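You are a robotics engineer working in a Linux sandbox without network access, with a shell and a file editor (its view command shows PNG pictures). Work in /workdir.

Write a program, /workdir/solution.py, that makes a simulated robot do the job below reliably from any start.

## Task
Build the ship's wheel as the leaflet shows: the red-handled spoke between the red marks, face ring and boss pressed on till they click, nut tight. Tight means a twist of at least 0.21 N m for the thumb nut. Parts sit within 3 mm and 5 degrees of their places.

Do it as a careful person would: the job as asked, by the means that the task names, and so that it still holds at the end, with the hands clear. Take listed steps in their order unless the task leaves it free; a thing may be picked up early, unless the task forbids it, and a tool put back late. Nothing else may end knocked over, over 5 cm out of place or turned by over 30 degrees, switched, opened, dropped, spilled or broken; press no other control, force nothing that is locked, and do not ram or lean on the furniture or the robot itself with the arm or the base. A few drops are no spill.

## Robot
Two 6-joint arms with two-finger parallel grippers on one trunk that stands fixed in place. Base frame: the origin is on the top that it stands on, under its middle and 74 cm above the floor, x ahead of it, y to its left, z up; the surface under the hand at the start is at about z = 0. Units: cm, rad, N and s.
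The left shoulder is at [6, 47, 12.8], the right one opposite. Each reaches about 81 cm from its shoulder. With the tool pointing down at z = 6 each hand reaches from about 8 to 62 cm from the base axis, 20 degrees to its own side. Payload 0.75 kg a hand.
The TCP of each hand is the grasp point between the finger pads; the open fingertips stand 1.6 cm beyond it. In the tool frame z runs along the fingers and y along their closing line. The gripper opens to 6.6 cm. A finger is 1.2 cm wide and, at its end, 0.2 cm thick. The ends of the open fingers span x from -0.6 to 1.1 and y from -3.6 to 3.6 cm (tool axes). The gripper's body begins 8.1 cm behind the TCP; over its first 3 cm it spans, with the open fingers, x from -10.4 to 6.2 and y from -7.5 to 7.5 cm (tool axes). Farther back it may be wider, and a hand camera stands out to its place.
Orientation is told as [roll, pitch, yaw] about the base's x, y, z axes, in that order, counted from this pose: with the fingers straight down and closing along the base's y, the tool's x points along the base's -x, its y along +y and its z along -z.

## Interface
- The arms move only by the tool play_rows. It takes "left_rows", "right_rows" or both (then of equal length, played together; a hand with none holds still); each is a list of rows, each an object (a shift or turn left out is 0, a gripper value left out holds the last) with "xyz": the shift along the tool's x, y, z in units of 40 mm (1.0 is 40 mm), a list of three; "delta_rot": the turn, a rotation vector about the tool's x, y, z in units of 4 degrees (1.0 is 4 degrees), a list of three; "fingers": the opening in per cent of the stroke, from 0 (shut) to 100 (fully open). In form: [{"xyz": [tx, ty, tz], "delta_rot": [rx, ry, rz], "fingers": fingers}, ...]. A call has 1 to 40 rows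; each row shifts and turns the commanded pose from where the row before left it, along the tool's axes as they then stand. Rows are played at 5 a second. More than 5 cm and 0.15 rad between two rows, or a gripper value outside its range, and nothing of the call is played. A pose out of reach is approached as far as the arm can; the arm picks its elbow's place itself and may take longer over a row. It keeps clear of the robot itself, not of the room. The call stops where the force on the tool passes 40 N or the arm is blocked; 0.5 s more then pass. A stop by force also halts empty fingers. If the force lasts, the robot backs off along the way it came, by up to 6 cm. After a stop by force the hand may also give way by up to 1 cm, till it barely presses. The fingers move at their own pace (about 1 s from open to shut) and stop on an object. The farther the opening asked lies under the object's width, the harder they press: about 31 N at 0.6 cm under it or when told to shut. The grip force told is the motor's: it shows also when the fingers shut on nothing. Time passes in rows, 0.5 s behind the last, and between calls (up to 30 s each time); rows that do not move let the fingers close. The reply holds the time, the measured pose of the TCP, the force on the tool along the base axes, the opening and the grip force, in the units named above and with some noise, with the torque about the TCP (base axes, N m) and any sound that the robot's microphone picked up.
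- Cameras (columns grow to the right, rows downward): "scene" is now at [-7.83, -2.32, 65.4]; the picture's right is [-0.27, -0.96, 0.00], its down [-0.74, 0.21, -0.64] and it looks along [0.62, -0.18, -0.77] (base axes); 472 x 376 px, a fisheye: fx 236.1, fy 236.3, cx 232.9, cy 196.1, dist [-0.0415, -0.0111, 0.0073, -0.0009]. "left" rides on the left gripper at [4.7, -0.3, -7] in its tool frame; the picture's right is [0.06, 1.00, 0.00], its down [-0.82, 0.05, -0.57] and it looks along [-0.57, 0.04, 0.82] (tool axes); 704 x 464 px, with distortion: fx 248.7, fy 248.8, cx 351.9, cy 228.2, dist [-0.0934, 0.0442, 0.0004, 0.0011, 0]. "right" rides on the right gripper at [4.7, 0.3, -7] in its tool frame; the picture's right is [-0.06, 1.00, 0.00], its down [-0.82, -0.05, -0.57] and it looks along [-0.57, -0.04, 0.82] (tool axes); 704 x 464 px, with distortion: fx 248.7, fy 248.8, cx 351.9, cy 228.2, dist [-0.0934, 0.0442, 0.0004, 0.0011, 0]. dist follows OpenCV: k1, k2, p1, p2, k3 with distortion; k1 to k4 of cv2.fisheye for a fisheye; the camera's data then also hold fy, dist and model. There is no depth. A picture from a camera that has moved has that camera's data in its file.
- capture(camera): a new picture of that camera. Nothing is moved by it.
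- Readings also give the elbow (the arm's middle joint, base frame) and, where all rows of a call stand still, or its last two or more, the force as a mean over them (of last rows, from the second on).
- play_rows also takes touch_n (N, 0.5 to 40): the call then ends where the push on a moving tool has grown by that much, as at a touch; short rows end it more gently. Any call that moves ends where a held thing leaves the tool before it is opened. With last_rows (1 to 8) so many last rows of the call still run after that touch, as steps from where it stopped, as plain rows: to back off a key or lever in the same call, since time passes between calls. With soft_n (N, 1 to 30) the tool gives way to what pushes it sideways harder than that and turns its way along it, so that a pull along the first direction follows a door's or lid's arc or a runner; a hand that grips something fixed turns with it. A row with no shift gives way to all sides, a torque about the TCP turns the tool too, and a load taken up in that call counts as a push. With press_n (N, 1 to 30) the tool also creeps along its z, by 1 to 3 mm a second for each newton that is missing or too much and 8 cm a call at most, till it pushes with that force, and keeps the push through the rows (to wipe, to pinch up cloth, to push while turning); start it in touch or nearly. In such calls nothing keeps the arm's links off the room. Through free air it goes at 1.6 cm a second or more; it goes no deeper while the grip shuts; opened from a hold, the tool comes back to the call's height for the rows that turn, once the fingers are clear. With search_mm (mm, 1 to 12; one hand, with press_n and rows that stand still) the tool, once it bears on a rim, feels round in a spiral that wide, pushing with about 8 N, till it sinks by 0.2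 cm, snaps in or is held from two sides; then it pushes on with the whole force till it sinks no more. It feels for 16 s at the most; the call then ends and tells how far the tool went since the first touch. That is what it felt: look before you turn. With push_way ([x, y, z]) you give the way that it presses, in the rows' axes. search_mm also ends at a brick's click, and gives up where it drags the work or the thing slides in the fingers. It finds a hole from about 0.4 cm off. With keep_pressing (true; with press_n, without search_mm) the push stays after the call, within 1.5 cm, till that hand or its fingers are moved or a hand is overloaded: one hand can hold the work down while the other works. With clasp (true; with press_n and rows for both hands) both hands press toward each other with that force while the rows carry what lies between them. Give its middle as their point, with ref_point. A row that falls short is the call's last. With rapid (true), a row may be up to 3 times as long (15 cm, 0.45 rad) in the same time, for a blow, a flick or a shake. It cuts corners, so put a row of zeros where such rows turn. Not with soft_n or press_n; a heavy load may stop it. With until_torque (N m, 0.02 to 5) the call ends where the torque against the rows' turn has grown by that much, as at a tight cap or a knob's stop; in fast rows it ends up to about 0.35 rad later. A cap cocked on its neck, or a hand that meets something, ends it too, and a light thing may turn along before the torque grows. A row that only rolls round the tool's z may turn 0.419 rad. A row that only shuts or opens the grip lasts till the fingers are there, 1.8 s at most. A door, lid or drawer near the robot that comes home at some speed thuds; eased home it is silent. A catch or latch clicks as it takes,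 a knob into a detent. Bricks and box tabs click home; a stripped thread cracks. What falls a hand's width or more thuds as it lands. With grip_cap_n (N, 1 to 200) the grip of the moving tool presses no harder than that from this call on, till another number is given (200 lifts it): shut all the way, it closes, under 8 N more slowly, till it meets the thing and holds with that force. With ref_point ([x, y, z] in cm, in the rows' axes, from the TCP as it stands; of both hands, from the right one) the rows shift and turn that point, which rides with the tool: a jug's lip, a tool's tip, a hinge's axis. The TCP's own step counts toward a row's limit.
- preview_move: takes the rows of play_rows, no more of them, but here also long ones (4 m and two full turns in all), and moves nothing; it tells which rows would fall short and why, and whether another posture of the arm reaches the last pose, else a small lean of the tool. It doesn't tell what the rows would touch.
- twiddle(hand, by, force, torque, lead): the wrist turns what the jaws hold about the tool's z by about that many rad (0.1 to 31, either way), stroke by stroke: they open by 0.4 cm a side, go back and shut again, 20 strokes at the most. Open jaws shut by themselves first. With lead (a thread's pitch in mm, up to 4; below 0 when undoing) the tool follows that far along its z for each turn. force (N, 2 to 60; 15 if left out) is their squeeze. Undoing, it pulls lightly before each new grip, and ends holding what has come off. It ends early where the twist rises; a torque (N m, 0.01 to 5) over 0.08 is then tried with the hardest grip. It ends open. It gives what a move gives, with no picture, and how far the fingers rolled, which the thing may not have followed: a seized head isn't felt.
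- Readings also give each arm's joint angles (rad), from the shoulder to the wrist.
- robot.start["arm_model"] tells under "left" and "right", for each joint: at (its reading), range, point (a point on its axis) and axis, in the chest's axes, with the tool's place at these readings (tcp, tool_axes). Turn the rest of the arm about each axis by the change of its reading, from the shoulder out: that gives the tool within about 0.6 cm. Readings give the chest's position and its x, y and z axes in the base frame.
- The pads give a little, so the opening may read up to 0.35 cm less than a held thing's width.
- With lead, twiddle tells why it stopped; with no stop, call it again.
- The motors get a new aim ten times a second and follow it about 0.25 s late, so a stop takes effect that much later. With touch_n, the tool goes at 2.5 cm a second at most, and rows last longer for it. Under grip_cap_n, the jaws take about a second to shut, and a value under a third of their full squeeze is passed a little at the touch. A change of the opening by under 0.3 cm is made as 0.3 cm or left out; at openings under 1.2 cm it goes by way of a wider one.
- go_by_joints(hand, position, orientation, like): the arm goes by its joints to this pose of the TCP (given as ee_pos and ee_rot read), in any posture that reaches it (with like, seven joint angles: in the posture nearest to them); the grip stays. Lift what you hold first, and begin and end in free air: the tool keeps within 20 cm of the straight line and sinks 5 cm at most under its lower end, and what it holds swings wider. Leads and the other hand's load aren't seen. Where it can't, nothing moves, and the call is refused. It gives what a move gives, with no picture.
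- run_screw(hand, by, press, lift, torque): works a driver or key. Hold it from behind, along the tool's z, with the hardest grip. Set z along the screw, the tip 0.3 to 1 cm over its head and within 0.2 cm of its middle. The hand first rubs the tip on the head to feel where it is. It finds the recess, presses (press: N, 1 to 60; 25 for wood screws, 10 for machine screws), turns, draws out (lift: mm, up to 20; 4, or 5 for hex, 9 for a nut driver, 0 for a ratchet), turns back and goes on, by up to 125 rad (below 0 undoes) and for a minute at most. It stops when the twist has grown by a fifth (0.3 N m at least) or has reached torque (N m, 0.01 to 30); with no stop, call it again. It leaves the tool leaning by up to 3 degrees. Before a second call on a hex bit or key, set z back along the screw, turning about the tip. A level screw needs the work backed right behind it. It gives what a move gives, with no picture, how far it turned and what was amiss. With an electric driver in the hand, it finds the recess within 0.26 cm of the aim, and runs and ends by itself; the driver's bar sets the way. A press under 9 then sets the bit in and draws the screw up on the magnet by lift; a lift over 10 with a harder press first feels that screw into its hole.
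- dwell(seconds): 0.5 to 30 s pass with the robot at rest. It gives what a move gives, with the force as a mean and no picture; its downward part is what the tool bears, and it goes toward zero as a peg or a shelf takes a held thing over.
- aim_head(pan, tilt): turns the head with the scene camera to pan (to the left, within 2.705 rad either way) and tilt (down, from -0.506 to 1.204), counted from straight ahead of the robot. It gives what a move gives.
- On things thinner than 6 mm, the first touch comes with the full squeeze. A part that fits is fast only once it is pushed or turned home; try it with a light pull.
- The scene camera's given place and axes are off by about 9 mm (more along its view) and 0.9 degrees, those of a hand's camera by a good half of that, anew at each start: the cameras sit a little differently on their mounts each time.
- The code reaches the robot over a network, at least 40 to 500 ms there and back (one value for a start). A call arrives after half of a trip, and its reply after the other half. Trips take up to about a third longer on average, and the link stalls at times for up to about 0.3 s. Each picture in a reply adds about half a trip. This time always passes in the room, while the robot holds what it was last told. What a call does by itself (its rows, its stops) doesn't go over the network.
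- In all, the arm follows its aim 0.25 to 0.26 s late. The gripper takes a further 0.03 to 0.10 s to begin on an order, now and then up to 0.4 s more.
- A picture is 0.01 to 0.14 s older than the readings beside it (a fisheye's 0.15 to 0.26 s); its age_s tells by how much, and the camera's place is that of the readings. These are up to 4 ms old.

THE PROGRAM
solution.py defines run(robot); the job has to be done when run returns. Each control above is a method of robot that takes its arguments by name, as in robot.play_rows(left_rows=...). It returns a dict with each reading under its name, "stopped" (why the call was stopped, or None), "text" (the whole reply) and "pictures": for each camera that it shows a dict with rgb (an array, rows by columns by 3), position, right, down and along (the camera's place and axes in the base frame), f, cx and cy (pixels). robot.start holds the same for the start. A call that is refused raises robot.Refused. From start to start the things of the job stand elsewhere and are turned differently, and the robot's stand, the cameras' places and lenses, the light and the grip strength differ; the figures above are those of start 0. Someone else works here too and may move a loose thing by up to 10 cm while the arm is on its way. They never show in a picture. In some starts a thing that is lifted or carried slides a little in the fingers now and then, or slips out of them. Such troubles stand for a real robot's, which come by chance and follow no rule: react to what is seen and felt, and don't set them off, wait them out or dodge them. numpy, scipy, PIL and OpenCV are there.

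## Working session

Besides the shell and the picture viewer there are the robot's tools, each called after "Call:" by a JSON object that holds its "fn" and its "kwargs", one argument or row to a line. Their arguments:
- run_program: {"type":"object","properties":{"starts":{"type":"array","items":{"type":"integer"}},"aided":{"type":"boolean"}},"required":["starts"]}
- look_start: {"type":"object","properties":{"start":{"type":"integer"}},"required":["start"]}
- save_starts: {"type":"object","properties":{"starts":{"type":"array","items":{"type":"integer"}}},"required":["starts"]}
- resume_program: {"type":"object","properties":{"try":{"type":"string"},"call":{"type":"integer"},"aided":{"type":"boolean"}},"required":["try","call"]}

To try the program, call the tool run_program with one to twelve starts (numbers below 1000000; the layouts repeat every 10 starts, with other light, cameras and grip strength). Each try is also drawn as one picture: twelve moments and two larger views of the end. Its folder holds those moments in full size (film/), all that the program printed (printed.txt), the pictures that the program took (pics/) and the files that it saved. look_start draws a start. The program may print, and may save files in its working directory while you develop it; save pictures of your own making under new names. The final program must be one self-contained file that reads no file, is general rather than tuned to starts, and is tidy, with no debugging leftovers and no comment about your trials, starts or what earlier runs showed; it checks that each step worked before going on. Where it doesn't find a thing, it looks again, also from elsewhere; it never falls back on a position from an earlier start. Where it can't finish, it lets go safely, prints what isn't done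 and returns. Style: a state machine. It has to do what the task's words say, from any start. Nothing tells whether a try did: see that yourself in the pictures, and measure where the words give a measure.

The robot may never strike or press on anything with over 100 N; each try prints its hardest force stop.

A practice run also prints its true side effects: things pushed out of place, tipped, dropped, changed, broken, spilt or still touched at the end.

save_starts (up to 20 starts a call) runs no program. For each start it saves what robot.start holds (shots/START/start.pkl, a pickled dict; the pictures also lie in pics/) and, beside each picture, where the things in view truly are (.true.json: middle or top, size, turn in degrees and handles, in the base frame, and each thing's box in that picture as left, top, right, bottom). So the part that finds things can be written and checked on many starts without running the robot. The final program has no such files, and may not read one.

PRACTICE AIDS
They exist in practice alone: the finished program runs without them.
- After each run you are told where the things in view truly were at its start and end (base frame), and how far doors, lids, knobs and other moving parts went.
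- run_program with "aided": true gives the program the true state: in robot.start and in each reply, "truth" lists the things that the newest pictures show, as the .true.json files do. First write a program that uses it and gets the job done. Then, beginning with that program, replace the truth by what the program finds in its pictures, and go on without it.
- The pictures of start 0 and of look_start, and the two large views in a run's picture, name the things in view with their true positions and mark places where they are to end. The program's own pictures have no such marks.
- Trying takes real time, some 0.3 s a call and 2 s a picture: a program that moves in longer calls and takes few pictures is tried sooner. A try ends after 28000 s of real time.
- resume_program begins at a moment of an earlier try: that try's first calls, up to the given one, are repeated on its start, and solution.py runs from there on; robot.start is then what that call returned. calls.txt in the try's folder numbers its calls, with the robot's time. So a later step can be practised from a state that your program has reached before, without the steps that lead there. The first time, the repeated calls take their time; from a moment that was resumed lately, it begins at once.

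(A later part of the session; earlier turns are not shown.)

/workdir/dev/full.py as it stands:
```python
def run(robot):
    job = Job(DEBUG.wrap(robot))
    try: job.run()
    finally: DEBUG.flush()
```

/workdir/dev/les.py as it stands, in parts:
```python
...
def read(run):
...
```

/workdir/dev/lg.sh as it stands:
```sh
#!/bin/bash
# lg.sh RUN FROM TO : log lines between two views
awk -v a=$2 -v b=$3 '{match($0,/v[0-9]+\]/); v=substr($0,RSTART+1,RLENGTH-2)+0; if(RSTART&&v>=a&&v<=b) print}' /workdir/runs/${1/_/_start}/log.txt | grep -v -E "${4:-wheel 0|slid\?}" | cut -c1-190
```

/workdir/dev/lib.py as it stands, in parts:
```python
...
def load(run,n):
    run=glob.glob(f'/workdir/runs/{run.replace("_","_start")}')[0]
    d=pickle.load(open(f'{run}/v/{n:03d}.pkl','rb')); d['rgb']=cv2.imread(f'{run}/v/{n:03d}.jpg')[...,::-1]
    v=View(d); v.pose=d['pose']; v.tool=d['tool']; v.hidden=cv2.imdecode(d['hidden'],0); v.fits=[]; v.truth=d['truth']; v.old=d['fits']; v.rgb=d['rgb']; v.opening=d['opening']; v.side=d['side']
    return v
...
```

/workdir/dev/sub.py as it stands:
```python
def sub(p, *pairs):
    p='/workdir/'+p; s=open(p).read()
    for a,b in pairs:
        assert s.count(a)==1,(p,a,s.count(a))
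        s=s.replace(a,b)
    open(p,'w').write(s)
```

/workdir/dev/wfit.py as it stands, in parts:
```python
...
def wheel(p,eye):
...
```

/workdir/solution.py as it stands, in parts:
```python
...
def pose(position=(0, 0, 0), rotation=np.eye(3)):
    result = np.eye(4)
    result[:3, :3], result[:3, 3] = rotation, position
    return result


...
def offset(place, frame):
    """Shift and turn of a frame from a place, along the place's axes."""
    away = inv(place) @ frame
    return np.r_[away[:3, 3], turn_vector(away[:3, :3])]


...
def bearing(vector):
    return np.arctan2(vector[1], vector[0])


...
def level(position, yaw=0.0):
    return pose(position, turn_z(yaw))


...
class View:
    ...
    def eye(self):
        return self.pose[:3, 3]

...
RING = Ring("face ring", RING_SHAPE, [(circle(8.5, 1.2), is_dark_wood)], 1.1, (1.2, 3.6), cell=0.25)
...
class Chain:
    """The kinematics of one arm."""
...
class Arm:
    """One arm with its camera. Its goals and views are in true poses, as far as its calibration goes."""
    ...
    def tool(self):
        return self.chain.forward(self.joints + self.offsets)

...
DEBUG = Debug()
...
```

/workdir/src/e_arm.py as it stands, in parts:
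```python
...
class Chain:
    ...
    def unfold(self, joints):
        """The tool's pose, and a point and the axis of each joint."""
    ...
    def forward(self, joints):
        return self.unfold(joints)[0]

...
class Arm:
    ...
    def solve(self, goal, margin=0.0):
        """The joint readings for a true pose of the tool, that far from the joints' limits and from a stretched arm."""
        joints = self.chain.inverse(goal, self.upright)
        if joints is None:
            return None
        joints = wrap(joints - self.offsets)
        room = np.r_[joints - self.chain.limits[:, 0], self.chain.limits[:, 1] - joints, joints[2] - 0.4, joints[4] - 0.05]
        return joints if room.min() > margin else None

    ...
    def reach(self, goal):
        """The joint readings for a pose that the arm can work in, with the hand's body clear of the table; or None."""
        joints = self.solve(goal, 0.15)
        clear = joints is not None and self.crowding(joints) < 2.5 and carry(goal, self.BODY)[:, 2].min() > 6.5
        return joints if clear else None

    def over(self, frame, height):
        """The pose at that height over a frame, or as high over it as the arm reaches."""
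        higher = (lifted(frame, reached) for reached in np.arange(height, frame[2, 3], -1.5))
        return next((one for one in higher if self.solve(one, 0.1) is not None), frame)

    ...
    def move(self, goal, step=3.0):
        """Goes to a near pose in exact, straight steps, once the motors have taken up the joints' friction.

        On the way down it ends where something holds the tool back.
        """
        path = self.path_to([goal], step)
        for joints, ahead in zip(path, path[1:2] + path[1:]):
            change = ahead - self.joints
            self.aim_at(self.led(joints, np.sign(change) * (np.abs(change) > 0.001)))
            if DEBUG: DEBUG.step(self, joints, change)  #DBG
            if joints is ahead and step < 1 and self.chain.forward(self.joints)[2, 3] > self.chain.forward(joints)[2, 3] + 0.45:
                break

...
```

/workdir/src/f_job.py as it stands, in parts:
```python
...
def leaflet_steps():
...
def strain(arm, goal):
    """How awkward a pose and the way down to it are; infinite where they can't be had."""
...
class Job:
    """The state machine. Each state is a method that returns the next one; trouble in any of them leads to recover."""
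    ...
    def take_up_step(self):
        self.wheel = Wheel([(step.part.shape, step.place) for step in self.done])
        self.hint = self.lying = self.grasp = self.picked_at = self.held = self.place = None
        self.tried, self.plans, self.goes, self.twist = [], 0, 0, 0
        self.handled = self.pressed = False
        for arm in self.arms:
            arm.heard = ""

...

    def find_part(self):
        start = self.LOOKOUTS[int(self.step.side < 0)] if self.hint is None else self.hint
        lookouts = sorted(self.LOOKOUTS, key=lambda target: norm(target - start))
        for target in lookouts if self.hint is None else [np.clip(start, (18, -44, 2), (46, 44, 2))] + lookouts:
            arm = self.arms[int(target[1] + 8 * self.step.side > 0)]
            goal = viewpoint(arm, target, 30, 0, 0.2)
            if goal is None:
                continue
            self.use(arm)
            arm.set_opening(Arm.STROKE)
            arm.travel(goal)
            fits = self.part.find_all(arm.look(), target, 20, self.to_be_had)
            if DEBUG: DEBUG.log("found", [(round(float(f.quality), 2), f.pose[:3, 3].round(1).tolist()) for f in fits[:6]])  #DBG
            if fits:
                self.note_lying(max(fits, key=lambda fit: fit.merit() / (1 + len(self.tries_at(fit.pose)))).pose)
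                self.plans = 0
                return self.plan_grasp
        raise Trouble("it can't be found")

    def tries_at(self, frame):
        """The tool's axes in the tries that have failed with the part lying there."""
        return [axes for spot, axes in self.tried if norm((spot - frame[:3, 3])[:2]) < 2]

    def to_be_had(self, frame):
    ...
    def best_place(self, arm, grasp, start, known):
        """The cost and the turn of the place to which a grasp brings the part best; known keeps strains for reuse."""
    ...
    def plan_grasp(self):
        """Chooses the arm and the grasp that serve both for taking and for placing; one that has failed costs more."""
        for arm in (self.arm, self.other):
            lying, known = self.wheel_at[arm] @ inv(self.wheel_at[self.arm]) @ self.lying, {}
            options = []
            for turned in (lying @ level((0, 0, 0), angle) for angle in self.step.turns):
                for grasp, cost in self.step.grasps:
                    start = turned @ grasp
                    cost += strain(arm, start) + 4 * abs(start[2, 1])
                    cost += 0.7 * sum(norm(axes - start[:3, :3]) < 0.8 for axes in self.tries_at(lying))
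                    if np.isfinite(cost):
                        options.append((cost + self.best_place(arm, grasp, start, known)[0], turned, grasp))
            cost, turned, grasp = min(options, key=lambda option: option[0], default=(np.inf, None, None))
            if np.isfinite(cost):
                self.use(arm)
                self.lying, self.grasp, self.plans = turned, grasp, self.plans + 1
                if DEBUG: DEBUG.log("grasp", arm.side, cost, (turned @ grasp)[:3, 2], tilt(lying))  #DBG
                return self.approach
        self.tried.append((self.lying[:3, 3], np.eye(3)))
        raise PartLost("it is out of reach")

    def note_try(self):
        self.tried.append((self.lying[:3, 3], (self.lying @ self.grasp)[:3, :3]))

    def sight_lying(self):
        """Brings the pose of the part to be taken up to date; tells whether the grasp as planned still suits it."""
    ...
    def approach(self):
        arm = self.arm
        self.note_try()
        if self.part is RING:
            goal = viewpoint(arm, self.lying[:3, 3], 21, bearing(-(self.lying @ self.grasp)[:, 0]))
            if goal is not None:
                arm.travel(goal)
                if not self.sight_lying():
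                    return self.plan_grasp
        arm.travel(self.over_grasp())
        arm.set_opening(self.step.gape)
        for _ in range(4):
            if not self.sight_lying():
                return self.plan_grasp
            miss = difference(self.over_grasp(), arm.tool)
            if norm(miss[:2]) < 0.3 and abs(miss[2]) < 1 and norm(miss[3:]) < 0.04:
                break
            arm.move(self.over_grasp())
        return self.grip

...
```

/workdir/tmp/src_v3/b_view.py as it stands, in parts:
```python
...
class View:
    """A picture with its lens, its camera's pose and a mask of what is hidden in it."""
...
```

```bash
cd /workdir && export OMP_NUM_THREADS=1 OPENBLAS_NUM_THREADS=1 && python3 - <<'E'
exec(open('/workdir/dev/sub.py').read())
sub('src/e_arm.py',
('''            if joints is ahead and step < 1 and self.chain.forward(self.joints)[2, 3] > self.chain.forward(joints)[2, 3] + 0.45:
''','''            if (self.chain.forward(self.joints) - self.chain.forward(joints))[2, 3] > 0.5:
'''))
sub('src/f_job.py',
('''        self.note_try()
        if self.part is RING:''','''        if self.part is RING:'''),
('''    def note_try(self):
        self.tried.append((self.lying[:3, 3], (self.lying @ self.grasp)[:3, :3]))

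''',''),
('''    def find_part(self):
''','''    def find_part(self):
        if self.lying is not None:
            self.tried.append(self.lying @ self.grasp)
        self.lying, self.grasp = None, pose()
'''),
('''        return [axes for spot, axes in self.tried if norm((spot - frame[:3, 3])[:2]) < 2]
''','''        return [axes for spot, axes in self.tried if norm((spot - frame[:3, 3])[:2]) < 2]
'''),
('self.tried.append(self.lying @ self.grasp)','self.tried.append((self.lying[:3, 3], (self.lying @ self.grasp)[:3, :3]))'),
('''        self.tried.append((self.lying[:3, 3], np.eye(3)))
''',''))
E
python3 build.py full.py && cat > dev/reach1.py <<'E'
import pickle,time
exec(open('/workdir/solution.py').read().split('import pickle, time, os')[0]); DEBUG=None
np.set_printoptions(precision=2, suppress=True, linewidth=200)
class R: start=pickle.load(open('/workdir/shots/0/start.pkl','rb'))
job=Job(R); job.use=lambda arm: setattr(job,'arm',arm)
def plan(k,lying,wheel):
    job.steps=leaflet_steps()[k:]; job.take_up_step(); job.wheel_at=dict.fromkeys(job.arms,wheel); job.arm=job.arms[int(k<8)]; job.lying=lying
    try: job.plan_grasp()
    except Trouble as e: return None
    g=job.lying@job.grasp; c,pl=job.best_place(job.arm,job.grasp,g,{})
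    t=wheel@pl@job.grasp
    return job.arm.side[0], round(strain(job.arm,g),2), g[:3,2], round(bearing(-g[:,0]),2), round(c,2), t[:3,2], job.arm.chain.unfold(job.arm.solve(g))[1][2]
if __name__=='__main__':
    W=level((24.2,.2,0),.3)
    t=time.time()
    for p in ((20.1,-49.1),(19,-47),(18,-47),(17,-45),(22,-40),(15,-33)): print('plate',p,plan(9,level((*p,.9)),W))
    print(time.time()-t)
    for y in (20,43,51): 
        for k in (0,2,4,6): print('spoke',y,k,plan(k,level((28.5,y,2.3),0),W))
    print(time.time()-t)
    for w in ((28.5,-6.9),(35,-7),(42,-3),(16,-8),(28,17)):
        W=level((*w,0),.3); print(w,[ (lambda r:r and r[4])(plan(k,level((28.5,35,2.3) if k<8 else (32,-35,1),0),W)) for k in range(12)])
E
python3 dev/reach1.py
```

```text
1745 lines
plate (20.1, -49.1) ('r', np.float64(0.23), array([-0.2 , -0.  , -0.98]), np.float64(0.0), np.float64(0.03), array([-0.19, -0.06, -0.98]), array([  3.16, -46.68,  43.26]))
plate (19, -47) ('r', np.float64(0.23), array([-0.2 , -0.  , -0.98]), np.float64(0.0), np.float64(0.03), array([-0.19, -0.06, -0.98]), array([  1.76, -47.  ,  43.1 ]))
plate (18, -47) ('r', np.float64(0.44), array([-0.39, -0.  , -0.92]), np.float64(0.0), np.float64(0.04), array([-0.38,  0.09, -0.92]), array([  6.51, -47.  ,  43.39]))
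plate (17, -45) ('r', np.float64(1.24), array([-0.39, -0.  , -0.92]), np.float64(0.0), np.float64(0.04), array([-0.38,  0.09, -0.92]), array([  5.62, -47.04,  43.39]))
plate (22, -40) ('r', np.float64(0.14), array([ 0.,  0., -1.]), np.float64(0.52), np.float64(0.02), array([ 0.,  0., -1.]), array([  1.87, -48.81,  43.06]))
plate (15, -33) ('r', np.float64(0.08), array([-0.  , -0.2 , -0.98]), np.float64(-1.57), np.float64(0.09), array([ 0.06, -0.19, -0.98]), array([  5.48, -48.04,  43.37]))
18.95369601249695
spoke 20 0 ('l', np.float64(0.03), array([ 0.,  0., -1.]), np.float64(0.0), np.float64(0.05), array([ 0.,  0., -1.]), array([13.17, 38.4 , 41.27]))
spoke 20 2 ('l', np.float64(0.07), array([ 0.,  0., -1.]), np.float64(3.14), np.float64(0.06), array([ 0.,  0., -1.]), array([13.16, 38.41, 41.28]))
spoke 20 4 ('l', np.float64(0.03), array([ 0.,  0., -1.]), np.float64(0.0), np.float64(0.13), array([ 0.,  0., -1.]), array([13.17, 38.4 , 41.27]))
spoke 20 6 ('l', np.float64(0.03), array([ 0.,  0., -1.]), np.float64(0.0), np.float64(0.12), array([ 0.,  0., -1.]), array([13.17, 38.4 , 41.27]))
spoke 43 0 ('l', np.float64(0.01), array([ 0.,  0., -1.]), np.float64(0.0), np.float64(0.05), array([ 0.,  0., -1.]), array([ 6.64, 46.89, 43.39]))
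spoke 43 2 ('l', np.float64(0.0), array([-0.3 , -0.  , -0.96]), np.float64(0.0), np.float64(0.59), array([-0.05, -0.32, -0.94]), array([13.01, 46.03, 42.57]))
spoke 43 4 ('l', np.float64(0.01), array([ 0.,  0., -1.]), np.float64(0.0), np.float64(0.13), array([ 0.,  0., -1.]), array([ 6.64, 46.89, 43.39]))
spoke 43 6 ('l', np.float64(0.01), array([ 0.,  0., -1.]), np.float64(0.0), np.float64(0.12), array([ 0.,  0., -1.]), array([ 6.64, 46.89, 43.39]))
spoke 51 0 ('l', np.float64(0.65), array([ 0.,  0., -1.]), np.float64(0.0), np.float64(0.05), array([ 0.,  0., -1.]), array([ 6.64, 47.11, 43.39]))
spoke 51 2 ('l', np.float64(0.64), array([-0.3 , -0.  , -0.96]), np.float64(0.0), np.float64(0.59), array([-0.05, -0.32, -0.94]), array([13.01, 47.97, 42.57]))
spoke 51 4 ('l', np.float64(0.65), array([ 0.,  0., -1.]), np.float64(0.0), np.float64(0.13), array([ 0.,  0., -1.]), array([ 6.64, 47.11, 43.39]))
spoke 51 6 ('l', np.float64(0.65), array([ 0.,  0., -1.]), np.float64(0.0), np.float64(0.12), array([ 0.,  0., -1.]), array([ 6.64, 47.11, 43.39]))
46.814048767089844
(28.5, -6.9) [np.float64(0.68), np.float64(0.1), np.float64(0.06), np.float64(0.15), np.float64(0.58), np.float64(0.21), np.float64(0.04), np.float64(0.06), np.float64(-1.32), np.float64(0.02), np.float64(0.02), np.float64(0.02)]
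(35, -7) [np.float64(1.11), np.float64(0.17), np.float64(0.14), np.float64(0.15), np.float64(1.04), np.float64(0.83), np.float64(0.6), np.float64(0.72), np.float64(-1.21), np.float64(0.01), np.float64(0.01), np.float64(0.01)]
(42, -3) [np.float64(1.13), np.float64(0.85), np.float64(0.24), np.float64(0.16), np.float64(0.82), np.float64(1.1), np.float64(0.84), np.float64(0.81), np.float64(-0.76), np.float64(0.12), np.float64(0.12), np.float64(0.12)]
(16, -8) [np.float64(0.13), np.float64(0.1), np.float64(1.23), np.float64(0.4), np.float64(0.74), np.float64(0.08), np.float64(0.04), np.float64(0.07), np.float64(-1.42), np.float64(0.01), np.float64(0.01), np.float64(0.01)]
(28, 17) [np.float64(0.04), np.float64(0.09), np.float64(0.14), np.float64(0.16), np.float64(0.14), np.float64(0.09), np.float64(0.05), np.float64(0.03), None, None, None, None]
```

```bash
cd /workdir && export OMP_NUM_THREADS=1 OPENBLAS_NUM_THREADS=1 && python3 - <<'E'
exec(open('/workdir/dev/sub.py').read())
sub('src/e_arm.py',
('joints[2] - 0.4, joints[4] - 0.05]','joints[2] - 0.45, joints[4] - 0.05]'),
('self.solve(goal, 0.15)','self.solve(goal, 0.09)'),
('self.solve(one, 0.1) is','self.solve(one, 0.05) is'))
E
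python3 build.py full.py
```

```text
1745 lines
```

Call:
{"fn": "run_program", "kwargs": {
  "starts": [20,33,28],
  "aided": true
}}

```text
start 20: the program ran to its end; ended at 2199 s after 1603 calls; force stops 0; side effects: none; picture: runs/023_start20/film.png
truly, at the start (base frame, cm): wheel back middle [21.1, -0.9, 3.1], turned 152.0 degrees; red handled spoke middle [30.1, 30.9, 2.3], turned -87.0 degrees; spoke middle [30.3, 27.1, 2.3], turned -87.0 degrees; spoke middle [30.5, 23.3, 2.3], turned -87.0 degrees; spoke middle [29.2, 49.8, 2.3], turned -87.0 degrees; spoke middle [29.4, 46.0, 2.3], turned -87.0 degrees; spoke middle [29.5, 42.3, 2.3], turned -87.0 degrees; spoke middle [29.7, 38.5, 2.3], turned -87.0 degrees; spoke middle [29.9, 34.7, 2.3], turned -87.0 degrees; hub plate middle [28.6, -31.7, 1.4], turned -88.0 degrees; face ring middle [27.1, -30.9, 2.2], turned 16.0 degrees; thumb nut middle [33.8, -47.0, 1.4], turned -88.0 degrees; red boss middle [24.9, -49.0, 1.8], turned 179.0 degrees; leaflet middle [55.0, -2.3, 13.3], turned -91.0 degrees; wheel parts board middle [28.8, -35.7, 0.8], turned -88.0 degrees; wheel parts board middle [29.3, 36.6, 1.3], turned -87.0 degrees
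truly, at the end (base frame, cm): wheel back middle [20.8, -1.8, 3.1], turned 151.0 degrees; red handled spoke middle [17.0, -8.7, 2.6], turned 151.0 degrees; spoke middle [18.7, 5.6, 2.6], turned 16.0 degrees; spoke middle [13.1, -4.1, 2.6], turned 106.0 degrees; spoke middle [27.8, -5.6, 2.6], turned -118.0 degrees; spoke middle [23.1, -9.4, 2.6], turned -163.0 degrees; spoke middle [28.4, 0.4, 2.6], turned -73.0 degrees; spoke middle [24.5, 5.1, 2.6], turned -29.0 degrees; spoke middle [13.8, 2.0, 2.6], turned 61.0 degrees; hub plate middle [20.7, -1.8, 3.9], turned -85.0 degrees; face ring middle [20.8, -1.8, 4.0], turned -29.0 degrees; thumb nut middle [20.8, -1.8, 4.8], turned -107.0 degrees; red boss middle [20.8, -1.8, 6.3], turned -149.0 degrees; wheel parts board middle [28.8, -35.7, 0.8], turned -88.0 degrees; wheel parts board middle [29.4, 35.8, 1.3], turned -87.0 degrees; leaflet middle [55.0, -2.3, 13.3], turned -91.0 degrees
truly, parts that move: left small pail handle turns from 0 (shut) to 266 (open) degrees: -0 at the start, -0 to -0 on the way, -0 at the end
Setback with the red-handled spoke: it can't be lined up.
Setback with the red-handled spoke: it can't be lined up.
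Setback with the red-handled spoke: it can't be lined up.
Setback with the spoke: it can't be lined up.
Setback with the spoke: it is not where it was.
Setback with the spoke: it is not where it was.
Setback with the spoke: it is not where it was.
Setback with the spoke: it is not where it was.
Setback with the spoke: it is not where it was.
Setback with the spoke: it can't be lined up.
Setback with the spoke: it can't be lined up.
Setback with the spoke: it can't be lined up.
Setback with the spoke: it is not where it was.
Setback with the spoke: it is not where it was.
Setback with the spoke: it is out of reach.
Setback with the spoke: it is not where it was.
Setback with the spoke: it is out of reach.
Setback with the spoke: it is not where it was.
The wheel is built.

start 33: the program ran to its end; ended at 1258 s after 993 calls; force stops 0; side effects: none; picture: runs/023_start33/film.png
truly, at the start (base frame, cm): wheel back middle [24.2, 0.2, 3.1], turned 138.0 degrees; red handled spoke middle [34.7, 27.6, 2.3], turned -81.0 degrees; spoke middle [35.2, 23.8, 2.3], turned -81.0 degrees; spoke middle [35.8, 20.0, 2.3], turned -81.0 degrees; spoke middle [31.8, 46.3, 2.3], turned -81.0 degrees; spoke middle [32.4, 42.6, 2.3], turned -81.0 degrees; spoke middle [33.0, 38.8, 2.3], turned -81.0 degrees; spoke middle [33.5, 35.1, 2.3], turned -81.0 degrees; spoke middle [34.1, 31.3, 2.3], turned -81.0 degrees; hub plate middle [20.1, -49.1, 1.4], turned 93.0 degrees; face ring middle [30.7, -27.6, 2.2], turned 91.0 degrees; thumb nut middle [35.2, -46.1, 1.4], turned -92.0 degrees; red boss middle [26.2, -45.8, 1.8], turned -92.0 degrees; wheel parts board middle [31.1, -34.5, 0.8], turned -92.0 degrees; leaflet middle [61.2, 8.3, 13.3], turned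 -91.0 degrees; wheel parts board middle [33.3, 33.2, 1.3], turned -81.0 degrees
truly, at the end (base frame, cm): wheel back middle [24.1, -0.1, 3.1], turned 138.0 degrees; red handled spoke middle [18.8, -6.0, 2.6], turned 138.0 degrees; spoke middle [18.2, 5.1, 2.6], turned 48.0 degrees; spoke middle [16.2, -0.5, 2.6], turned 93.0 degrees; spoke middle [24.5, -8.0, 2.6], turned -177.0 degrees; spoke middle [29.9, -5.4, 2.6], turned -132.0 degrees; spoke middle [31.9, 0.3, 2.6], turned -87.0 degrees; spoke middle [29.3, 5.7, 2.6], turned -42.0 degrees; spoke middle [23.6, 7.7, 2.6], turned 3.0 degrees; hub plate middle [24.0, -0.1, 3.9], turned 112.0 degrees; face ring middle [24.1, -0.1, 4.0], turned 48.0 degrees; thumb nut middle [24.1, -0.1, 4.8], turned -90.0 degrees; red boss middle [24.1, -0.1, 6.3], turned -73.0 degrees; wheel parts board middle [31.1, -34.5, 0.8], turned -92.0 degrees; wheel parts board middle [33.3, 33.0, 1.3], turned -81.0 degrees; leaflet middle [61.2, 8.3, 13.3], turned -91.0 degrees
truly, parts that move: left small pail handle turns from 0 (shut) to 266 (open) degrees: -0 at the start, -0 to -0 on the way, -0 at the end
Setback with the spoke: it isn't seen in its place.
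The wheel is built.

start 28: the program ran to its end; ended at 1363 s after 1052 calls; force stops 0; side effects: none; picture: runs/023_start28/film.png
truly, at the start (base frame, cm): wheel back middle [32.4, 2.8, 3.1], turned -35.0 degrees; red handled spoke middle [30.0, 30.1, 2.3], turned -100.0 degrees; spoke middle [29.4, 26.3, 2.3], turned -100.0 degrees; spoke middle [28.7, 22.6, 2.3], turned -100.0 degrees; spoke middle [33.3, 48.8, 2.3], turned -100.0 degrees; spoke middle [32.7, 45.0, 2.3], turned -100.0 degrees; spoke middle [32.0, 41.3, 2.3], turned -100.0 degrees; spoke middle [31.3, 37.5, 2.3], turned -100.0 degrees; spoke middle [30.7, 33.8, 2.3], turned -100.0 degrees; hub plate middle [30.9, -33.2, 1.4], turned -88.0 degrees; face ring middle [30.1, -28.7, 2.2], turned 74.0 degrees; thumb nut middle [35.9, -48.6, 1.4], turned -88.0 degrees; red boss middle [26.3, -47.2, 1.8], turned -174.0 degrees; leaflet middle [59.4, 2.6, 13.3], turned -94.0 degrees; wheel parts board middle [30.5, 35.9, 1.3], turned -100.0 degrees; wheel parts board middle [31.0, -37.2, 0.8], turned -88.0 degrees
truly, at the end (base frame, cm): wheel back middle [32.4, 2.7, 3.1], turned -35.0 degrees; red handled spoke middle [37.0, 9.3, 2.6], turned -35.0 degrees; spoke middle [40.1, 4.1, 2.6], turned -80.0 degrees; spoke middle [38.8, -1.8, 2.6], turned -125.0 degrees; spoke middle [31.1, 10.5, 2.6], turned 10.0 degrees; spoke middle [26.1, 7.3, 2.6], turned 55.0 degrees; spoke middle [24.7, 1.5, 2.6], turned 100.0 degrees; spoke middle [27.9, -3.6, 2.6], turned 144.0 degrees; spoke middle [33.6, -4.9, 2.6], turned -170.0 degrees; hub plate middle [32.4, 2.7, 3.9], turned -88.0 degrees; face ring middle [32.4, 2.7, 4.0], turned 55.0 degrees; thumb nut middle [32.4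, 2.7, 4.8], turned -69.0 degrees; red boss middle [32.4, 2.7, 6.3], turned -113.0 degrees; wheel parts board middle [30.5, 35.9, 1.3], turned -100.0 degrees; wheel parts board middle [31.0, -37.2, 0.8], turned -88.0 degrees
truly, parts that move: left small pail handle turns from 0 (shut) to 266 (open) degrees: -0 at the start, -0 to -0 on the way, -0 at the end
Setback with the boss: it has caught on something.
The wheel is built.
```

```bash
cd /workdir; grep -n "TROUBLE" runs/023_start20/log.txt | cut -c1-100; dev/lg.sh 023_20 15 34 'slid\?|wheel 0' | cut -c1-150
```

```text
79:[153 212 v28] !! TROUBLE it can't be lined up
128:[193 250 v39] !! TROUBLE it can't be lined up
177:[234 288 v50] !! TROUBLE it can't be lined up
264:[374 468 v70] !! TROUBLE it can't be lined up
462:[618 756 v115] !! TROUBLE it is not where it was
472:[635 794 v117] !! TROUBLE it is not where it was
482:[652 829 v119] !! TROUBLE it is not where it was
528:[727 952 v129] !! TROUBLE it is not where it was
582:[808 1075 v141] !! TROUBLE it is not where it was
639:[875 1156 v154] !! TROUBLE it can't be lined up
688:[916 1195 v165] !! TROUBLE it can't be lined up
737:[957 1234 v176] !! TROUBLE it can't be lined up
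769:[1042 1399 v188] !! TROUBLE it is not where it was
779:[1065 1444 v190] !! TROUBLE it is not where it was
785:[1075 1463 v191] !! TROUBLE it is out of reach
795:[1089 1490 v193] !! TROUBLE it is not where it was
801:[1098 1513 v194] !! TROUBLE it is out of reach
811:[1112 1536 v196] !! TROUBLE it is not where it was
[93 142 v15] found [(0.86, [27.2, 30.5, 1.6])]
[93 142 v15] == plan_grasp red-handled spoke 12 left
[93 142 v15] grasp left 0.106 [-0.  0. -1.] 0.0
[93 142 v15] == approach red-handled spoke 12 left
[100 155 v16] lying 0.802 237 [27.523 30.676  2.296] [ 3.1  1.9  7.  -0.   1.2  0.3]
[103 157 v17] lying 0.831 237 [27.502 30.683  2.292] [-0.2  0.1 -0.  -0.   1.1 -0.1]
[103 157 v17] == grip red-handled spoke 12 left
[111 167 v17] gripped 1.26 [-0.1  0.  -0.4 -0.3 -0.   0. ]
[113 169 v17] == carry red-handled spoke 12 left
[121 182 v17] == line_up red-handled spoke 12 left
[122 182 v18] held 0.769 182 [-1.2 -0.1  2.8 -0.3  0.9  0. ]
[122 182 v18]   off [-0.3 -0.4 50.2 -0.3  1.   0.1] T[-3.8, -6.9, 7.5] 152/90
[126 186 v19] held 0.791 182 [-1.  -0.1  2.7 -0.3  1.1 -0. ]
[126 186 v19]   off [ 2.3 -0.4 14.5 -0.1  0.4  0.2] T[-3.9, -7.2, 4.1] 152/89
[129 188 v20] held 0.802 182 [-1.  -0.1  2.6 -0.3  0.9  0. ]
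[129 188 v20]   off [ 2.   0.4 14.4 -0.1 -0.1  0.2] T[-3.8, -7.2, 4.1] 152/89
[132 191 v21] held 0.824 182 [-1.1 -0.1  2.6 -0.3  0.8  0. ]
[132 191 v21]   off [ 2.7  0.7 16.5  0.4  0.  -0.3] T[-3.8, -7.2, 4.3] 152/89
[135 194 v22] held 0.775 182 [-1.  -0.1  2.5 -0.3  0.8 -0. ]
[135 194 v22]   off [ 2.6 -1.4 14.2 -0.3  0.1 -0.1] T[-4.0, -7.1, 4.1] 152/89
[138 197 v23] held 0.813 182 [-1.1 -0.1  2.5 -0.3  0.7  0. ]
[138 197 v23]   off [ 2.3  0.6 14.3  0.   0.   0.1] T[-3.8, -7.2, 4.1] 152/89
[141 200 v24] held 0.802 182 [-1.  -0.1  2.4 -0.3  0.6  0. ]
[141 200 v24]   off [ 3.1  0.  16.   0.2  0.   0.1] T[-3.9, -7.2, 4.3] 152/89
[144 203 v25] held 0.813 182 [-0.9 -0.1  2.5 -0.3  0.9  0. ]
[144 203 v25]   off [ 1.7  0.7 13.8  0.1  0.8  0. ] T[-3.7, -7.1, 4.0] 152/90
[147 206 v26] held 0.824 182 [-1.  -0.1  2.5 -0.3  0.9  0. ]
[147 206 v26]   off [ 1.8  0.5 15.3 -0.1 -0.   0. ] T[-3.8, -7.2, 4.2] 152/89
[150 208 v27] held 0.824 182 [-1.  -0.1  2.6 -0.3  0.9  0. ]
[150 208 v27]   off [ 2.1  0.6 14.5  0.1  0.5  0. ] T[-3.8, -7.2, 4.1] 152/90
[153 212 v28] held 0.841 182 [-1.1 -0.1  2.6 -0.3  0.8  0. ]
[153 212 v28]   off [ 2.3  0.8 15.1 -0.   0.2  0. ] T[-3.8, -7.2, 4.2] 152/89
[153 212 v28] !! TROUBLE it can't be lined up
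[154 212 v28]    truth [([21.1, -0.9, 3.1], 152.0, 0), ([17.3, -8.1, 4.2], 152.0, 89)]
[154 212 v28] == recover red-handled spoke 12 left
[155 214 v28] == carry red-handled spoke 12 left
[162 221 v28] == line_up red-handled spoke 12 left
[163 221 v29] held 0.742 182 [-1.1 -0.1  2.7 -0.3  1.1  0. ]
[163 221 v29]   off [ 1.8  0.4 46.7 -0.1  0.4  0. ] T[-3.8, -7.1, 7.2] 152/89
[166 224 v30] held 0.824 182 [-1.1 -0.1  2.6 -0.3  0.9  0. ]
[166 224 v30]   off [ 1.9  0.4 12.3  0.1  0.2  0. ] T[-3.8, -7.2, 3.9] 152/89
[169 227 v31] held 0.824 182 [-1.1 -0.1  2.6 -0.3  0.8  0. ]
[169 227 v31]   off [ 2.6  0.7 15.3  0.1 -0.   0. ] T[-3.8, -7.2, 4.2] 152/89
[172 230 v32] held 0.769 182 [-0.9 -0.1  2.5 -0.3  1.   0. ]
[172 230 v32]   off [ 1.6 -0.  14.7 -0.   0.4 -0. ] T[-3.8, -7.1, 4.1] 152/89
[175 233 v33] held 0.819 182 [-1.  -0.1  2.5 -0.3  0.9  0. ]
[175 233 v33]   off [ 2.9  1.1 15.1  0.2 -0.  -0. ] T[-3.8, -7.3, 4.2] 152/89
[178 236 v34] held 0.83 182 [-1.1 -0.1  2.6 -0.3  0.8  0. ]
[178 236 v34]   off [ 2.4  0.6 15.   0.  -0.  -0.1] T[-3.8, -7.2, 4.2] 152/89
```

```bash
cd /workdir && awk '$1>=119 && $1<=153' runs/023_start20/lessons.txt; sed -n 119,130p runs/023_start20/mycalls.txt | cut -c1-220
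```

```text
119 l [  1.  13.  31.   0. -36.  -2.] [-0.  3.  0.  0. -2. -4.] [ 0.2 -0.3 -1.9]
120 l [  2.  10.  31.   0. -34.   2.] [ 1.  4. -5. -1.  4.  1.] [-0.  -0.  -0.8]
121 l [  1.  12.  31.   2. -38.  -3.] [-1.  3. -2. -1.  4.  1.] [ 0.8  0.7 -1.2]
123 l [ -2.   3.  51.   4. -63.  -3.] [-3.  0. 14.  2. -5. -2.] [ 0.6  2.5 -4.4]
124 l [  1.   2.  37.   2. -57.  -1.] [-1.  6. -2. -0.  5. -0.] [ 0.7  0.9 -2.4]
125 l [ -0.   1.  47.   4. -64.  -3.] [ 1. -1. -1. -1.  4.  2.] [-0.3  0.3  1. ]
127 l [ -5. -15.  19.   3. -11.  -8.] [ -2. -11.  13.   4.  -4.  -3.] [0.  1.8 2. ]
128 l [-2. -4.  6. -0. -7. -5.] [-0.  2. -3.  0.  3.  2.] [-0.1  0.1 -0.4]
130 l [ -1. -10.  10.  -3.  -0.  -5.] [ -3. -11.  12.  -1.  -2.  -4.] [1.7 2.3 2.3]
131 l [ 3.  0. -2. -1.  2. -1.] [ 2. -2.  3. -5. -3.  1.] [0.1 0.1 0.3]
133 l [-4. -8. 12.  5. -1. -0.] [ -3. -13.  11.   3.  -0.  -4.] [0.8 1.9 3.6]
134 l [-1.  5.  2.  2. -0.  4.] [ 1. -1.  4.  4.  1. -1.] [-1.5  0.8 -0.7]
136 l [ -4. -12.  13.  -3.  -6.  -2.] [ -3. -11.   9.  -3.  -0.  -4.] [1.7 1.8 3.4]
137 l [-1. -1.  4.  0. -6.  2.] [-0. -0.  3.  0. -1.  1.] [ 0.1  0.4 -0.5]
139 l [ -2. -11.  12.   1.  -0.  -4.] [ -3. -11.  13.  -1.  -4.  -3.] [1.7 2.1 2.4]
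140 l [ 1.  0. -1.  2.  3. -1.] [ 2. -0. -2. -3.  2.  4.] [-0.3 -0.4  0.8]
142 l [ -5. -10.  14.   2.  -3.  -6.] [ -2. -12.  14.   4.  -5.  -5.] [0.1 1.9 2.3]
143 l [-2.  2. -0. -2.  2. -2.] [ 1.  3. -1. -5.  2.  1.] [ 0.6  0.5 -1.5]
145 l [ -5. -19.  24.  11. -14.  -8.] [ -3. -11.  14.   5.  -4.  -3.] [0.3 2.1 1.6]
146 l [ -2.  -8.  10.   6. -10.  -5.] [-1.  1.  0.  0.  1. -1.] [ 0.3  0.4 -0.3]
148 l [ -1. -10.  12.  -2.  -3.  -1.] [ -3. -12.  16.  -0.  -6.  -3.] [1.1 2.2 2. ]
149 l [ 2.  3. -4. -1.  3.  2.] [ 1.  4. -5. -4.  4. -0.] [ 0.5  0.  -0.6]
151 l [ -4. -15.  19.   7.  -8.  -6.] [ -2. -10.  10.   4.  -1.  -6.] [0.1 1.7 2.5]
152 l [-2. -5.  8.  2. -8. -1.] [-0.  3. -6. -1.  6. -1.] [ 0.4 -0.2  0.2]
119 180.1 go_by_joints {'hand': 'left'} [18.47, -5.79, 11.33] F [0.3, -1.9, 3.2] M [0.23, 0.0, 0.03] 1.26 31.4 
120 181.1 go_by_joints {'hand': 'left'} [18.38, -5.81, 9.78] F [0.8, -2.0, 2.6] M [0.24, 0.06, 0.02] 1.26 30.7 
121 182.1 go_by_joints {'hand': 'left'} [18.39, -5.78, 8.09] F [0.0, -1.9, 2.3] M [0.21, 0.07, 0.02] 1.26 30.9 
122 182.1 capture {'camera': 'left'} 
123 183.8 go_by_joints {'hand': 'left'} [18.32, -5.73, 7.32] F [-1.6, 7.1, 0.7] M [0.18, 0.0, -0.03] 1.26 31.0 
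124 184.8 go_by_joints {'hand': 'left'} [18.35, -5.89, 5.86] F [0.9, -2.6, 3.2] M [0.22, 0.02, 0.0] 1.26 31.0 
125 185.9 go_by_joints {'hand': 'left'} [18.27, -5.95, 4.54] F [2.4, -8.7, 0.6] M [0.21, 0.09, 0.02] 1.26 31.3 
126 185.9 capture {'camera': 'left'} 
127 187.6 go_by_joints {'hand': 'left'} [18.19, -5.99, 4.53] F [0.2, -1.9, -2.6] M [0.01, -0.05, 0.01] 1.26 31.5 
128 188.5 go_by_joints {'hand': 'left'} [18.33, -5.97, 4.54] F [3.1, -12.9, -1.8] M [0.13, 0.06, 0.05] 1.26 30.9 
129 188.5 capture {'camera': 'left'} 
130 190.3 go_by_joints {'hand': 'left'} [18.43, -5.95, 4.57] F [-0.8, 4.4, -3.0] M [-0.26, 0.01, -0.01] 1.26 31.5 
```

```bash
cd /workdir && dev/lg.sh 023_20 112 143 'slid\?|wheel 0|held|  off' | cut -c1-170
```

```text
[596 722 v112] == release spoke 8 left
[601 728 v112] == check spoke 8 left
[602 728 v113] in place? spoke 0.686 236 [-0.4  0.4  0.9 -0.   1.7 -0.1] T[3.7, 7.0, 2.6] -28/90
[602 728 v113] == fasten spoke 8 left
[602 728 v113] == find_part spoke 7 left
[611 741 v114] found [(0.88, [27.2, 33.6, 1.7]), (0.76, [27.8, 22.0, 1.8]), (0.86, [27.6, 25.9, 1.8])]
[611 741 v114] == plan_grasp spoke 7 left
[611 741 v114] grasp left 0.287 [-0. -0. -1.] 0.0
[611 741 v114] == approach spoke 7 left
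[618 756 v115] lying 0.875 192 [27.129 33.697  2.166] [-1.1  1.1  4.5  0.  -1.1  0.2]
[618 756 v115]   about []
[618 756 v115] !! TROUBLE it is not where it was
[619 756 v115]    truth [([21.1, -1.0, 3.1], 151.0, 0), ([30.4, 26.3, 2.3], -87.0, 90), ([30.6, 22.5, 2.3], -87.0, 90), ([28.1, -4.8, 2.6], -118.0, 90), ([23.4, -8.6, 2.6
[619 756 v115] == recover spoke 7 left
[619 756 v115] == find_part spoke 7 left
[628 777 v116] found [(0.81, [27.3, 33.6, 1.9]), (0.77, [27.7, 25.9, 1.9])]
[628 777 v116] == plan_grasp spoke 7 left
[628 777 v116] grasp left 0.281 [-0. -0. -1.] 0.0
[628 777 v116] == approach spoke 7 left
[635 794 v117] lying 0.878 189 [27.559 26.112  2.183] [-1.   2.3  3.3  0.  -1.6  0.3]
[635 794 v117]   about []
[635 794 v117] !! TROUBLE it is not where it was
[636 794 v117]    truth [([21.1, -1.0, 3.1], 151.0, 0), ([30.4, 26.3, 2.3], -87.0, 90), ([30.6, 22.5, 2.3], -87.0, 90), ([28.1, -4.8, 2.6], -118.0, 90), ([23.4, -8.6, 2.6
[636 794 v117] == recover spoke 7 left
[636 794 v117] == find_part spoke 7 left
[645 814 v118] found [(0.78, [27.9, 22.2, 1.9]), (0.86, [27.7, 26.1, 1.8]), (0.91, [27.3, 33.8, 2.0])]
[645 814 v118] == plan_grasp spoke 7 left
[645 814 v118] grasp left 0.278 [-0. -0. -1.] 0.0
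[645 814 v118] == approach spoke 7 left
[652 829 v119] lying 0.766 192 [27.664 22.364  2.053] [-1.8  1.6  1.9 -0.  -1.1 -0.1]
[652 829 v119]   about []
[652 829 v119] !! TROUBLE it is not where it was
[653 829 v119]    truth [([21.1, -1.0, 3.1], 151.0, 0), ([30.4, 26.3, 2.3], -87.0, 90), ([30.6, 22.5, 2.3], -87.0, 90), ([28.1, -4.8, 2.6], -118.0, 90), ([23.4, -8.6, 2.6
[653 829 v119] == recover spoke 7 left
[653 829 v119] == find_part spoke 7 left
[662 850 v120] found [(0.83, [27.9, 22.3, 1.7]), (0.89, [27.7, 26.2, 1.9]), (0.91, [27.4, 34.0, 1.7])]
[662 850 v120] == plan_grasp spoke 7 left
[662 850 v120] grasp left 0.908 [-0.295 -0.014 -0.955] 0.0
[662 850 v120] == approach spoke 7 left
[669 860 v121] lying 0.817 229 [27.761 26.11   2.108] [ 0.5 -0.8  1.7 -0.  -0.1  0.2]
[669 860 v121] == grip spoke 7 left
[677 870 v121] gripped 1.22 [-0.6  0.   0.2 -0.2  0.2  0.1]
[679 872 v121] == carry spoke 7 left
[688 892 v121] == line_up spoke 7 left
[699 902 v125] == lower spoke 7 left
[703 906 v126] == release spoke 7 left
[708 912 v126] == check spoke 7 left
[709 912 v127] in place? spoke 0.706 214 [-1.  -0.6 -1.2 -0.   1.  -0.1] T[-2.1, 7.5, 2.6] 16/90
[709 912 v127] == fasten spoke 7 left
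[709 912 v127] == find_part spoke 6 left
[719 933 v128] found [(0.88, [27.2, 33.6, 1.7]), (0.88, [27.8, 22.0, 1.7])]
[719 933 v128] == plan_grasp spoke 6 left
[719 933 v128] grasp left 0.329 [-0. -0. -1.] 0.0
[719 933 v128] == approach spoke 6 left
[727 952 v129] lying 0.805 190 [27.728 22.351  2.152] [-0.3  3.9  4.1  0.  -0.6  0.9]
[727 952 v129]   about []
[727 952 v129] !! TROUBLE it is not where it was
[728 952 v129]    truth [([21.1, -1.0, 3.1], 151.0, 0), ([19.0, 6.5, 2.6], 16.0, 90), ([30.6, 22.5, 2.3], -87.0, 90), ([28.1, -4.8, 2.6], -118.0, 90), ([23.4, -8.6, 2.6],
[728 952 v129] == recover spoke 6 left
[728 952 v129] == find_part spoke 6 left
[737 970 v130] found [(0.87, [27.9, 22.3, 1.8]), (0.91, [27.3, 33.9, 1.8])]
[737 970 v130] == plan_grasp spoke 6 left
[737 970 v130] grasp left 0.322 [ 0.149  0.007 -0.989] 0.0
[737 970 v130] == approach spoke 6 left
[744 982 v131] lying 0.81 231 [27.518 33.755  2.212] [ 1.7 -1.9  4.  -0.   0.6  0.3]
[744 982 v131] == grip spoke 6 left
[752 992 v131] gripped 1.26 [-0.4  0.  -0.3 -0.2 -0.1 -0.5]
[754 994 v131] == carry spoke 6 left
[763 1013 v131] == line_up spoke 6 left
[780 1027 v137] == lower spoke 6 left
[784 1031 v138] == release spoke 6 left
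[789 1038 v138] == check spoke 6 left
[790 1038 v139] in place? spoke 0.771 231 [ 0.1  0.4  1.9 -0.   1.9 -0.3] T[-7.0, 3.8, 2.6] 61/90
[790 1038 v139] == fasten spoke 6 left
[790 1038 v139] == find_part spoke 5 left
[800 1056 v140] found [(0.87, [27.7, 22.0, 1.8])]
[800 1056 v140] == plan_grasp spoke 5 left
[800 1056 v140] grasp left 0.361 [-0.  0. -1.] 0.0
[800 1056 v140] == approach spoke 5 left
[808 1075 v141] lying 0.835 188 [27.69  22.325  2.123] [-0.2  3.8  3.6 -0.  -1.5  0.8]
[808 1075 v141]   about []
[808 1075 v141] !! TROUBLE it is not where it was
[809 1075 v141]    truth [([21.1, -1.0, 3.1], 151.0, 0), ([19.0, 6.5, 2.6], 16.0, 90), ([30.6, 22.5, 2.3], -87.0, 90), ([28.1, -4.8, 2.6], -118.0, 90), ([23.4, -8.6, 2.6]
[809 1075 v141] == recover spoke 5 left
[809 1075 v141] == find_part spoke 5 left
[818 1092 v142] found [(0.88, [27.9, 22.3, 1.8])]
[818 1092 v142] == plan_grasp spoke 5 left
[818 1092 v142] grasp left 0.479 [ 0.295  0.014 -0.955] 0.0
[818 1092 v142] == approach spoke 5 left
[825 1102 v143] lying 0.74 231 [28.145 22.457  2.179] [ 2.5  1.8  3.6  0.  -0.1  0.3]
[825 1102 v143] == grip spoke 5 left
[833 1112 v143] gripped 1.22 [ 0.2  0.   0.2  0.1 -0.1 -0.1]
[835 1114 v143] == carry spoke 5 left
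[843 1127 v143] == line_up spoke 5 left
```

```bash
cd /workdir && export OMP_NUM_THREADS=1 OPENBLAS_NUM_THREADS=1 && cat > dev/mnt.py <<'E'
import pickle,glob
exec(open('/workdir/solution.py').read().split('import pickle, time, os')[0]); DEBUG=None
np.set_printoptions(precision=2, suppress=True, linewidth=200)
for k in range(0,20,2):
    class R: start=pickle.load(open('/workdir/shots/%d/start.pkl'%k,'rb'))
    out=[]
    for side in ('left','right'):
        a=Arm(R,side); v=View(R.start['pictures'][side]); o=offset(a.tool@a.given_mount,v.pose)
        ang=np.array(R.start[side+'_joint angles'])[Chain.LIVE]
        out+=[o[:3]*10,o[3:]*1000,(a.joints-ang)*1000]
    print(k,*[x.round(1) for x in out])
E
python3 dev/mnt.py; sed -n 1,40p src/b_view.py
```

```text
0 [0.5 0.5 0.3] [0.1 2.6 0.6] [ 0.1 -1.2  3.4  0.5 -2.  -0.5] [-0.1  0.5  0.4] [ 0.4 -0.1 -0.1] [-0.3  0.2 -0.1 -0.7 -1.4 -1.2]
2 [-0.3  1.   0.7] [1.7 0.6 0.1] [-1.3 -1.   1.5 -0.4 -2.1 -1.1] [-0.5  0.9  0.1] [ 1.  -0.2 -0.8] [ 0.5  0.   1.  -0.2 -0.9 -0.4]
4 [-0.9 -0.4 -0.1] [-2.6 -1.4  0.2] [ 0.7  1.4 -1.4 -0.3  0.1  0.8] [-0.6 -0.2 -0.4] [-2.1 -0.1 -0.6] [-0.  -0.8  1.1 -0.3 -0.1  1.2]
6 [ 1.3 -0.4 -0.2] [ 0.4 -1.2  0.7] [-0.1  0.5 -1.   0.4  0.1  1. ] [ 0.6  0.2 -0.3] [ 0.5 -0.4  0.1] [-0.5 -0.   0.3 -0.1 -0.4  0.7]
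8 [ 0.7 -0.5 -0.1] [ 0.5 -0.3  0.5] [ 0.  -0.9  1.  -0.8 -1.2 -0.4] [ 0.7 -0.9 -0.2] [-0.1 -0.4  1.5] [ 1.3 -0.2  0.8 -0.7  1.  -0.4]
10 [ 0.4 -0.6 -0.2] [-0.4 -0.  -0.3] [-1.2 -0.4 -0.7  0.5  1.6 -0.9] [ 0.5 -0.2 -0. ] [-0.5 -0.3  0.2] [ 0.1  0.3 -1.7  0.7  0.8 -1. ]
12 [-0.4 -1.3 -0.7] [-1.1  0.9  0.8] [-1.1  1.  -0.6 -0.3 -0.9 -1.4] [ 0.6 -0.5 -0.5] [-1.8  0.4 -0.2] [-1.8  1.2 -0.5 -0.1  1.3 -0.5]
14 [-0.4 -0.4 -0.3] [-0.3 -1.8  0. ] [-0.2  0.3 -0.7 -0.2  1.4  0. ] [ 0.2 -0.5 -0.3] [ 1.4 -0.2 -0.9] [ 0.2 -1.   1.5 -1.  -1.7  1.2]
16 [ 0.6 -0.8 -0.2] [-0.8 -1.4  1.1] [-0.5 -0.1 -0.5  0.5  0.1 -0.3] [ 0.7 -0.  -0. ] [-0.6 -1.1  0.8] [-0.1 -0.5  0.6  0.6 -0.9 -0.9]
18 [-0.  -0.4 -0.3] [ 2.1  0.3 -0.7] [-0.3  0.1  0.  -0.4 -1.7 -0.2] [ 0.3 -0.3 -0.2] [ 0.3  0.5 -0.9] [-0.7  1.3 -2.9  0.8  2.9  0.5]


# ---------------------------------------------------------------- colours

def tints(colours):
    """The logarithms of red over green and of green over blue."""
    logs = np.log(colours + 12)
    return logs[..., 0] - logs[..., 1], logs[..., 1] - logs[..., 2]


def is_glaring(colours):
    return colours[..., 0] > 240


def is_red(colours):
    red, yellow = tints(colours)
    return red - yellow > np.where(is_glaring(colours), 0.15, np.where(red > 0.5, 0.45, np.inf))


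def is_dark_wood(colours):
    return tints(colours)[0] > 0.17


def is_spoke_wood(colours):
    """Redder than the pale wood of the rack or, in a glare, yellower."""
    red, yellow = tints(colours)
    return ((red > 0.33) | (is_glaring(colours) & (yellow > 0.34))) & ~is_red(colours)


def is_blue(colours):
    return tints(colours)[1] < -0.1


def is_brass(colours):
    return (tints(colours)[1] > 0.42) | is_glaring(colours)


def is_grey(colours):
    return np.hypot(*tints(colours)) < 0.25
```

```bash
cd /workdir && export OMP_NUM_THREADS=1 OPENBLAS_NUM_THREADS=1 && cat dev/lib.py | head -50; python3 dev/show.py 023_20 115 119 121 188
```

```text
import glob, pickle, time
text=''.join(open(f).read() for f in sorted(glob.glob('/workdir/src/*.py')))
exec(compile(text,'src','exec'))
np.set_printoptions(precision=2, suppress=True, linewidth=200)
class _D:
    def fit(s, view, frame, points, found, name):
        if hasattr(view,'fits'): view.fits.append((name, frame, view.project(carry(frame, points)), found))
    def log(s,*a): print(*a)
DEBUG=_D()
def load(run,n):
    run=glob.glob(f'/workdir/runs/{run.replace("_","_start")}')[0]
    d=pickle.load(open(f'{run}/v/{n:03d}.pkl','rb')); d['rgb']=cv2.imread(f'{run}/v/{n:03d}.jpg')[...,::-1]
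    v=View(d); v.pose=d['pose']; v.tool=d['tool']; v.hidden=cv2.imdecode(d['hidden'],0); v.fits=[]; v.truth=d['truth']; v.old=d['fits']; v.rgb=d['rgb']; v.opening=d['opening']; v.side=d['side']
    return v
def draw(v, items, S=1, crop=None):
    im=cv2.resize(np.ascontiguousarray(v.rgb[...,::-1]),None,fx=S,fy=S,interpolation=cv2.INTER_CUBIC)
    for shape,frame in items:
        o=shape.outline(carry(inv(frame),v.eye))
        for p in v.project(carry(frame,o[:,:3])): cv2.circle(im,tuple((((p+.5)*S-.5)*16).astype(int)),10,(0,255,0),-1,cv2.LINE_AA,4)
    if crop is not None:
        x,y,h=(np.array(crop)*S).astype(int); im=np.pad(im,((h,h),(h,h),(0,0)))[y:y+2*h,x:x+2*h]
    return im
def tile(ims,c):
    H=max(i.shape[0] for i in ims); W=max(i.shape[1] for i in ims); M=np.zeros(((len(ims)+c-1)//c*H,c*W,3),np.uint8)
    for k,i in enumerate(ims): M[k//c*H:k//c*H+i.shape[0],k%c*W:k%c*W+i.shape[1]]=i
    cv2.imwrite('/workdir/tmp/m.png',M)
def true_spokes(v):
    return [(t['name'],level(np.array(t['centre'])-2.55*heading(np.radians(t['yaw']+90)),np.radians(t['yaw']+90))) for t in v.truth if 'spoke' in t['name']]
import re
def logged(run,what,part=''):
    out=[]; state=''
    for l in open(glob.glob('/workdir/runs/'+run.replace('_','_start'))[0]+'/log.txt'):
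        m=re.match(r'\[\d+ \d+ v(\d+)\] (.*)',l)
        if not m: continue
        if m[2].startswith('== '): state=m[2]
        if m[2].startswith(what) and part in state: out.append(int(m[1]))
    return sorted(set(out))
class Plot:
    C=dict(r=(0,0,255),m=(255,0,255),b=(255,0,0),g=(0,160,0),k=(0,0,0),c=(200,200,0),y=(0,170,255))
    def __init__(s,title,xr,yr,step=.1,W=440):
        s.im=np.full((W,W,3),255,np.uint8); s.xr,s.yr,s.W=xr,yr,W
        for x in np.arange(np.ceil(xr[0]/step)*step,xr[1],step): cv2.line(s.im,s.p(x,yr[0]),s.p(x,yr[1]),(220,220,220)); cv2.putText(s.im,'%.1f'%x,(s.p(x,0)[0]-8,W-3),0,.33,0)
        for y in np.arange(np.ceil(yr[0]/step)*step,yr[1],step): cv2.line(s.im,s.p(xr[0],y),s.p(xr[1],y),(220,220,220)); cv2.putText(s.im,'%.1f'%y,(0,s.p(0,y)[1]),0,.33,0)
        cv2.putText(s.im,title,(40,14),0,.5,0)
    def p(s,x,y): return int((x-s.xr[0])/(s.xr[1]-s.xr[0])*s.W), int(s.W-(y-s.yr[0])/(s.yr[1]-s.yr[0])*s.W)
    def plot(s,x,y,mk='o',color='k',ms=3):
        if np.isfinite(x+y): cv2.circle(s.im,s.p(x,y),2,s.C[color],-1) if mk=='o' else cv2.drawMarker(s.im,s.p(x,y),s.C[color],{'s':3,'^':5,'x':1}[mk],6)
```

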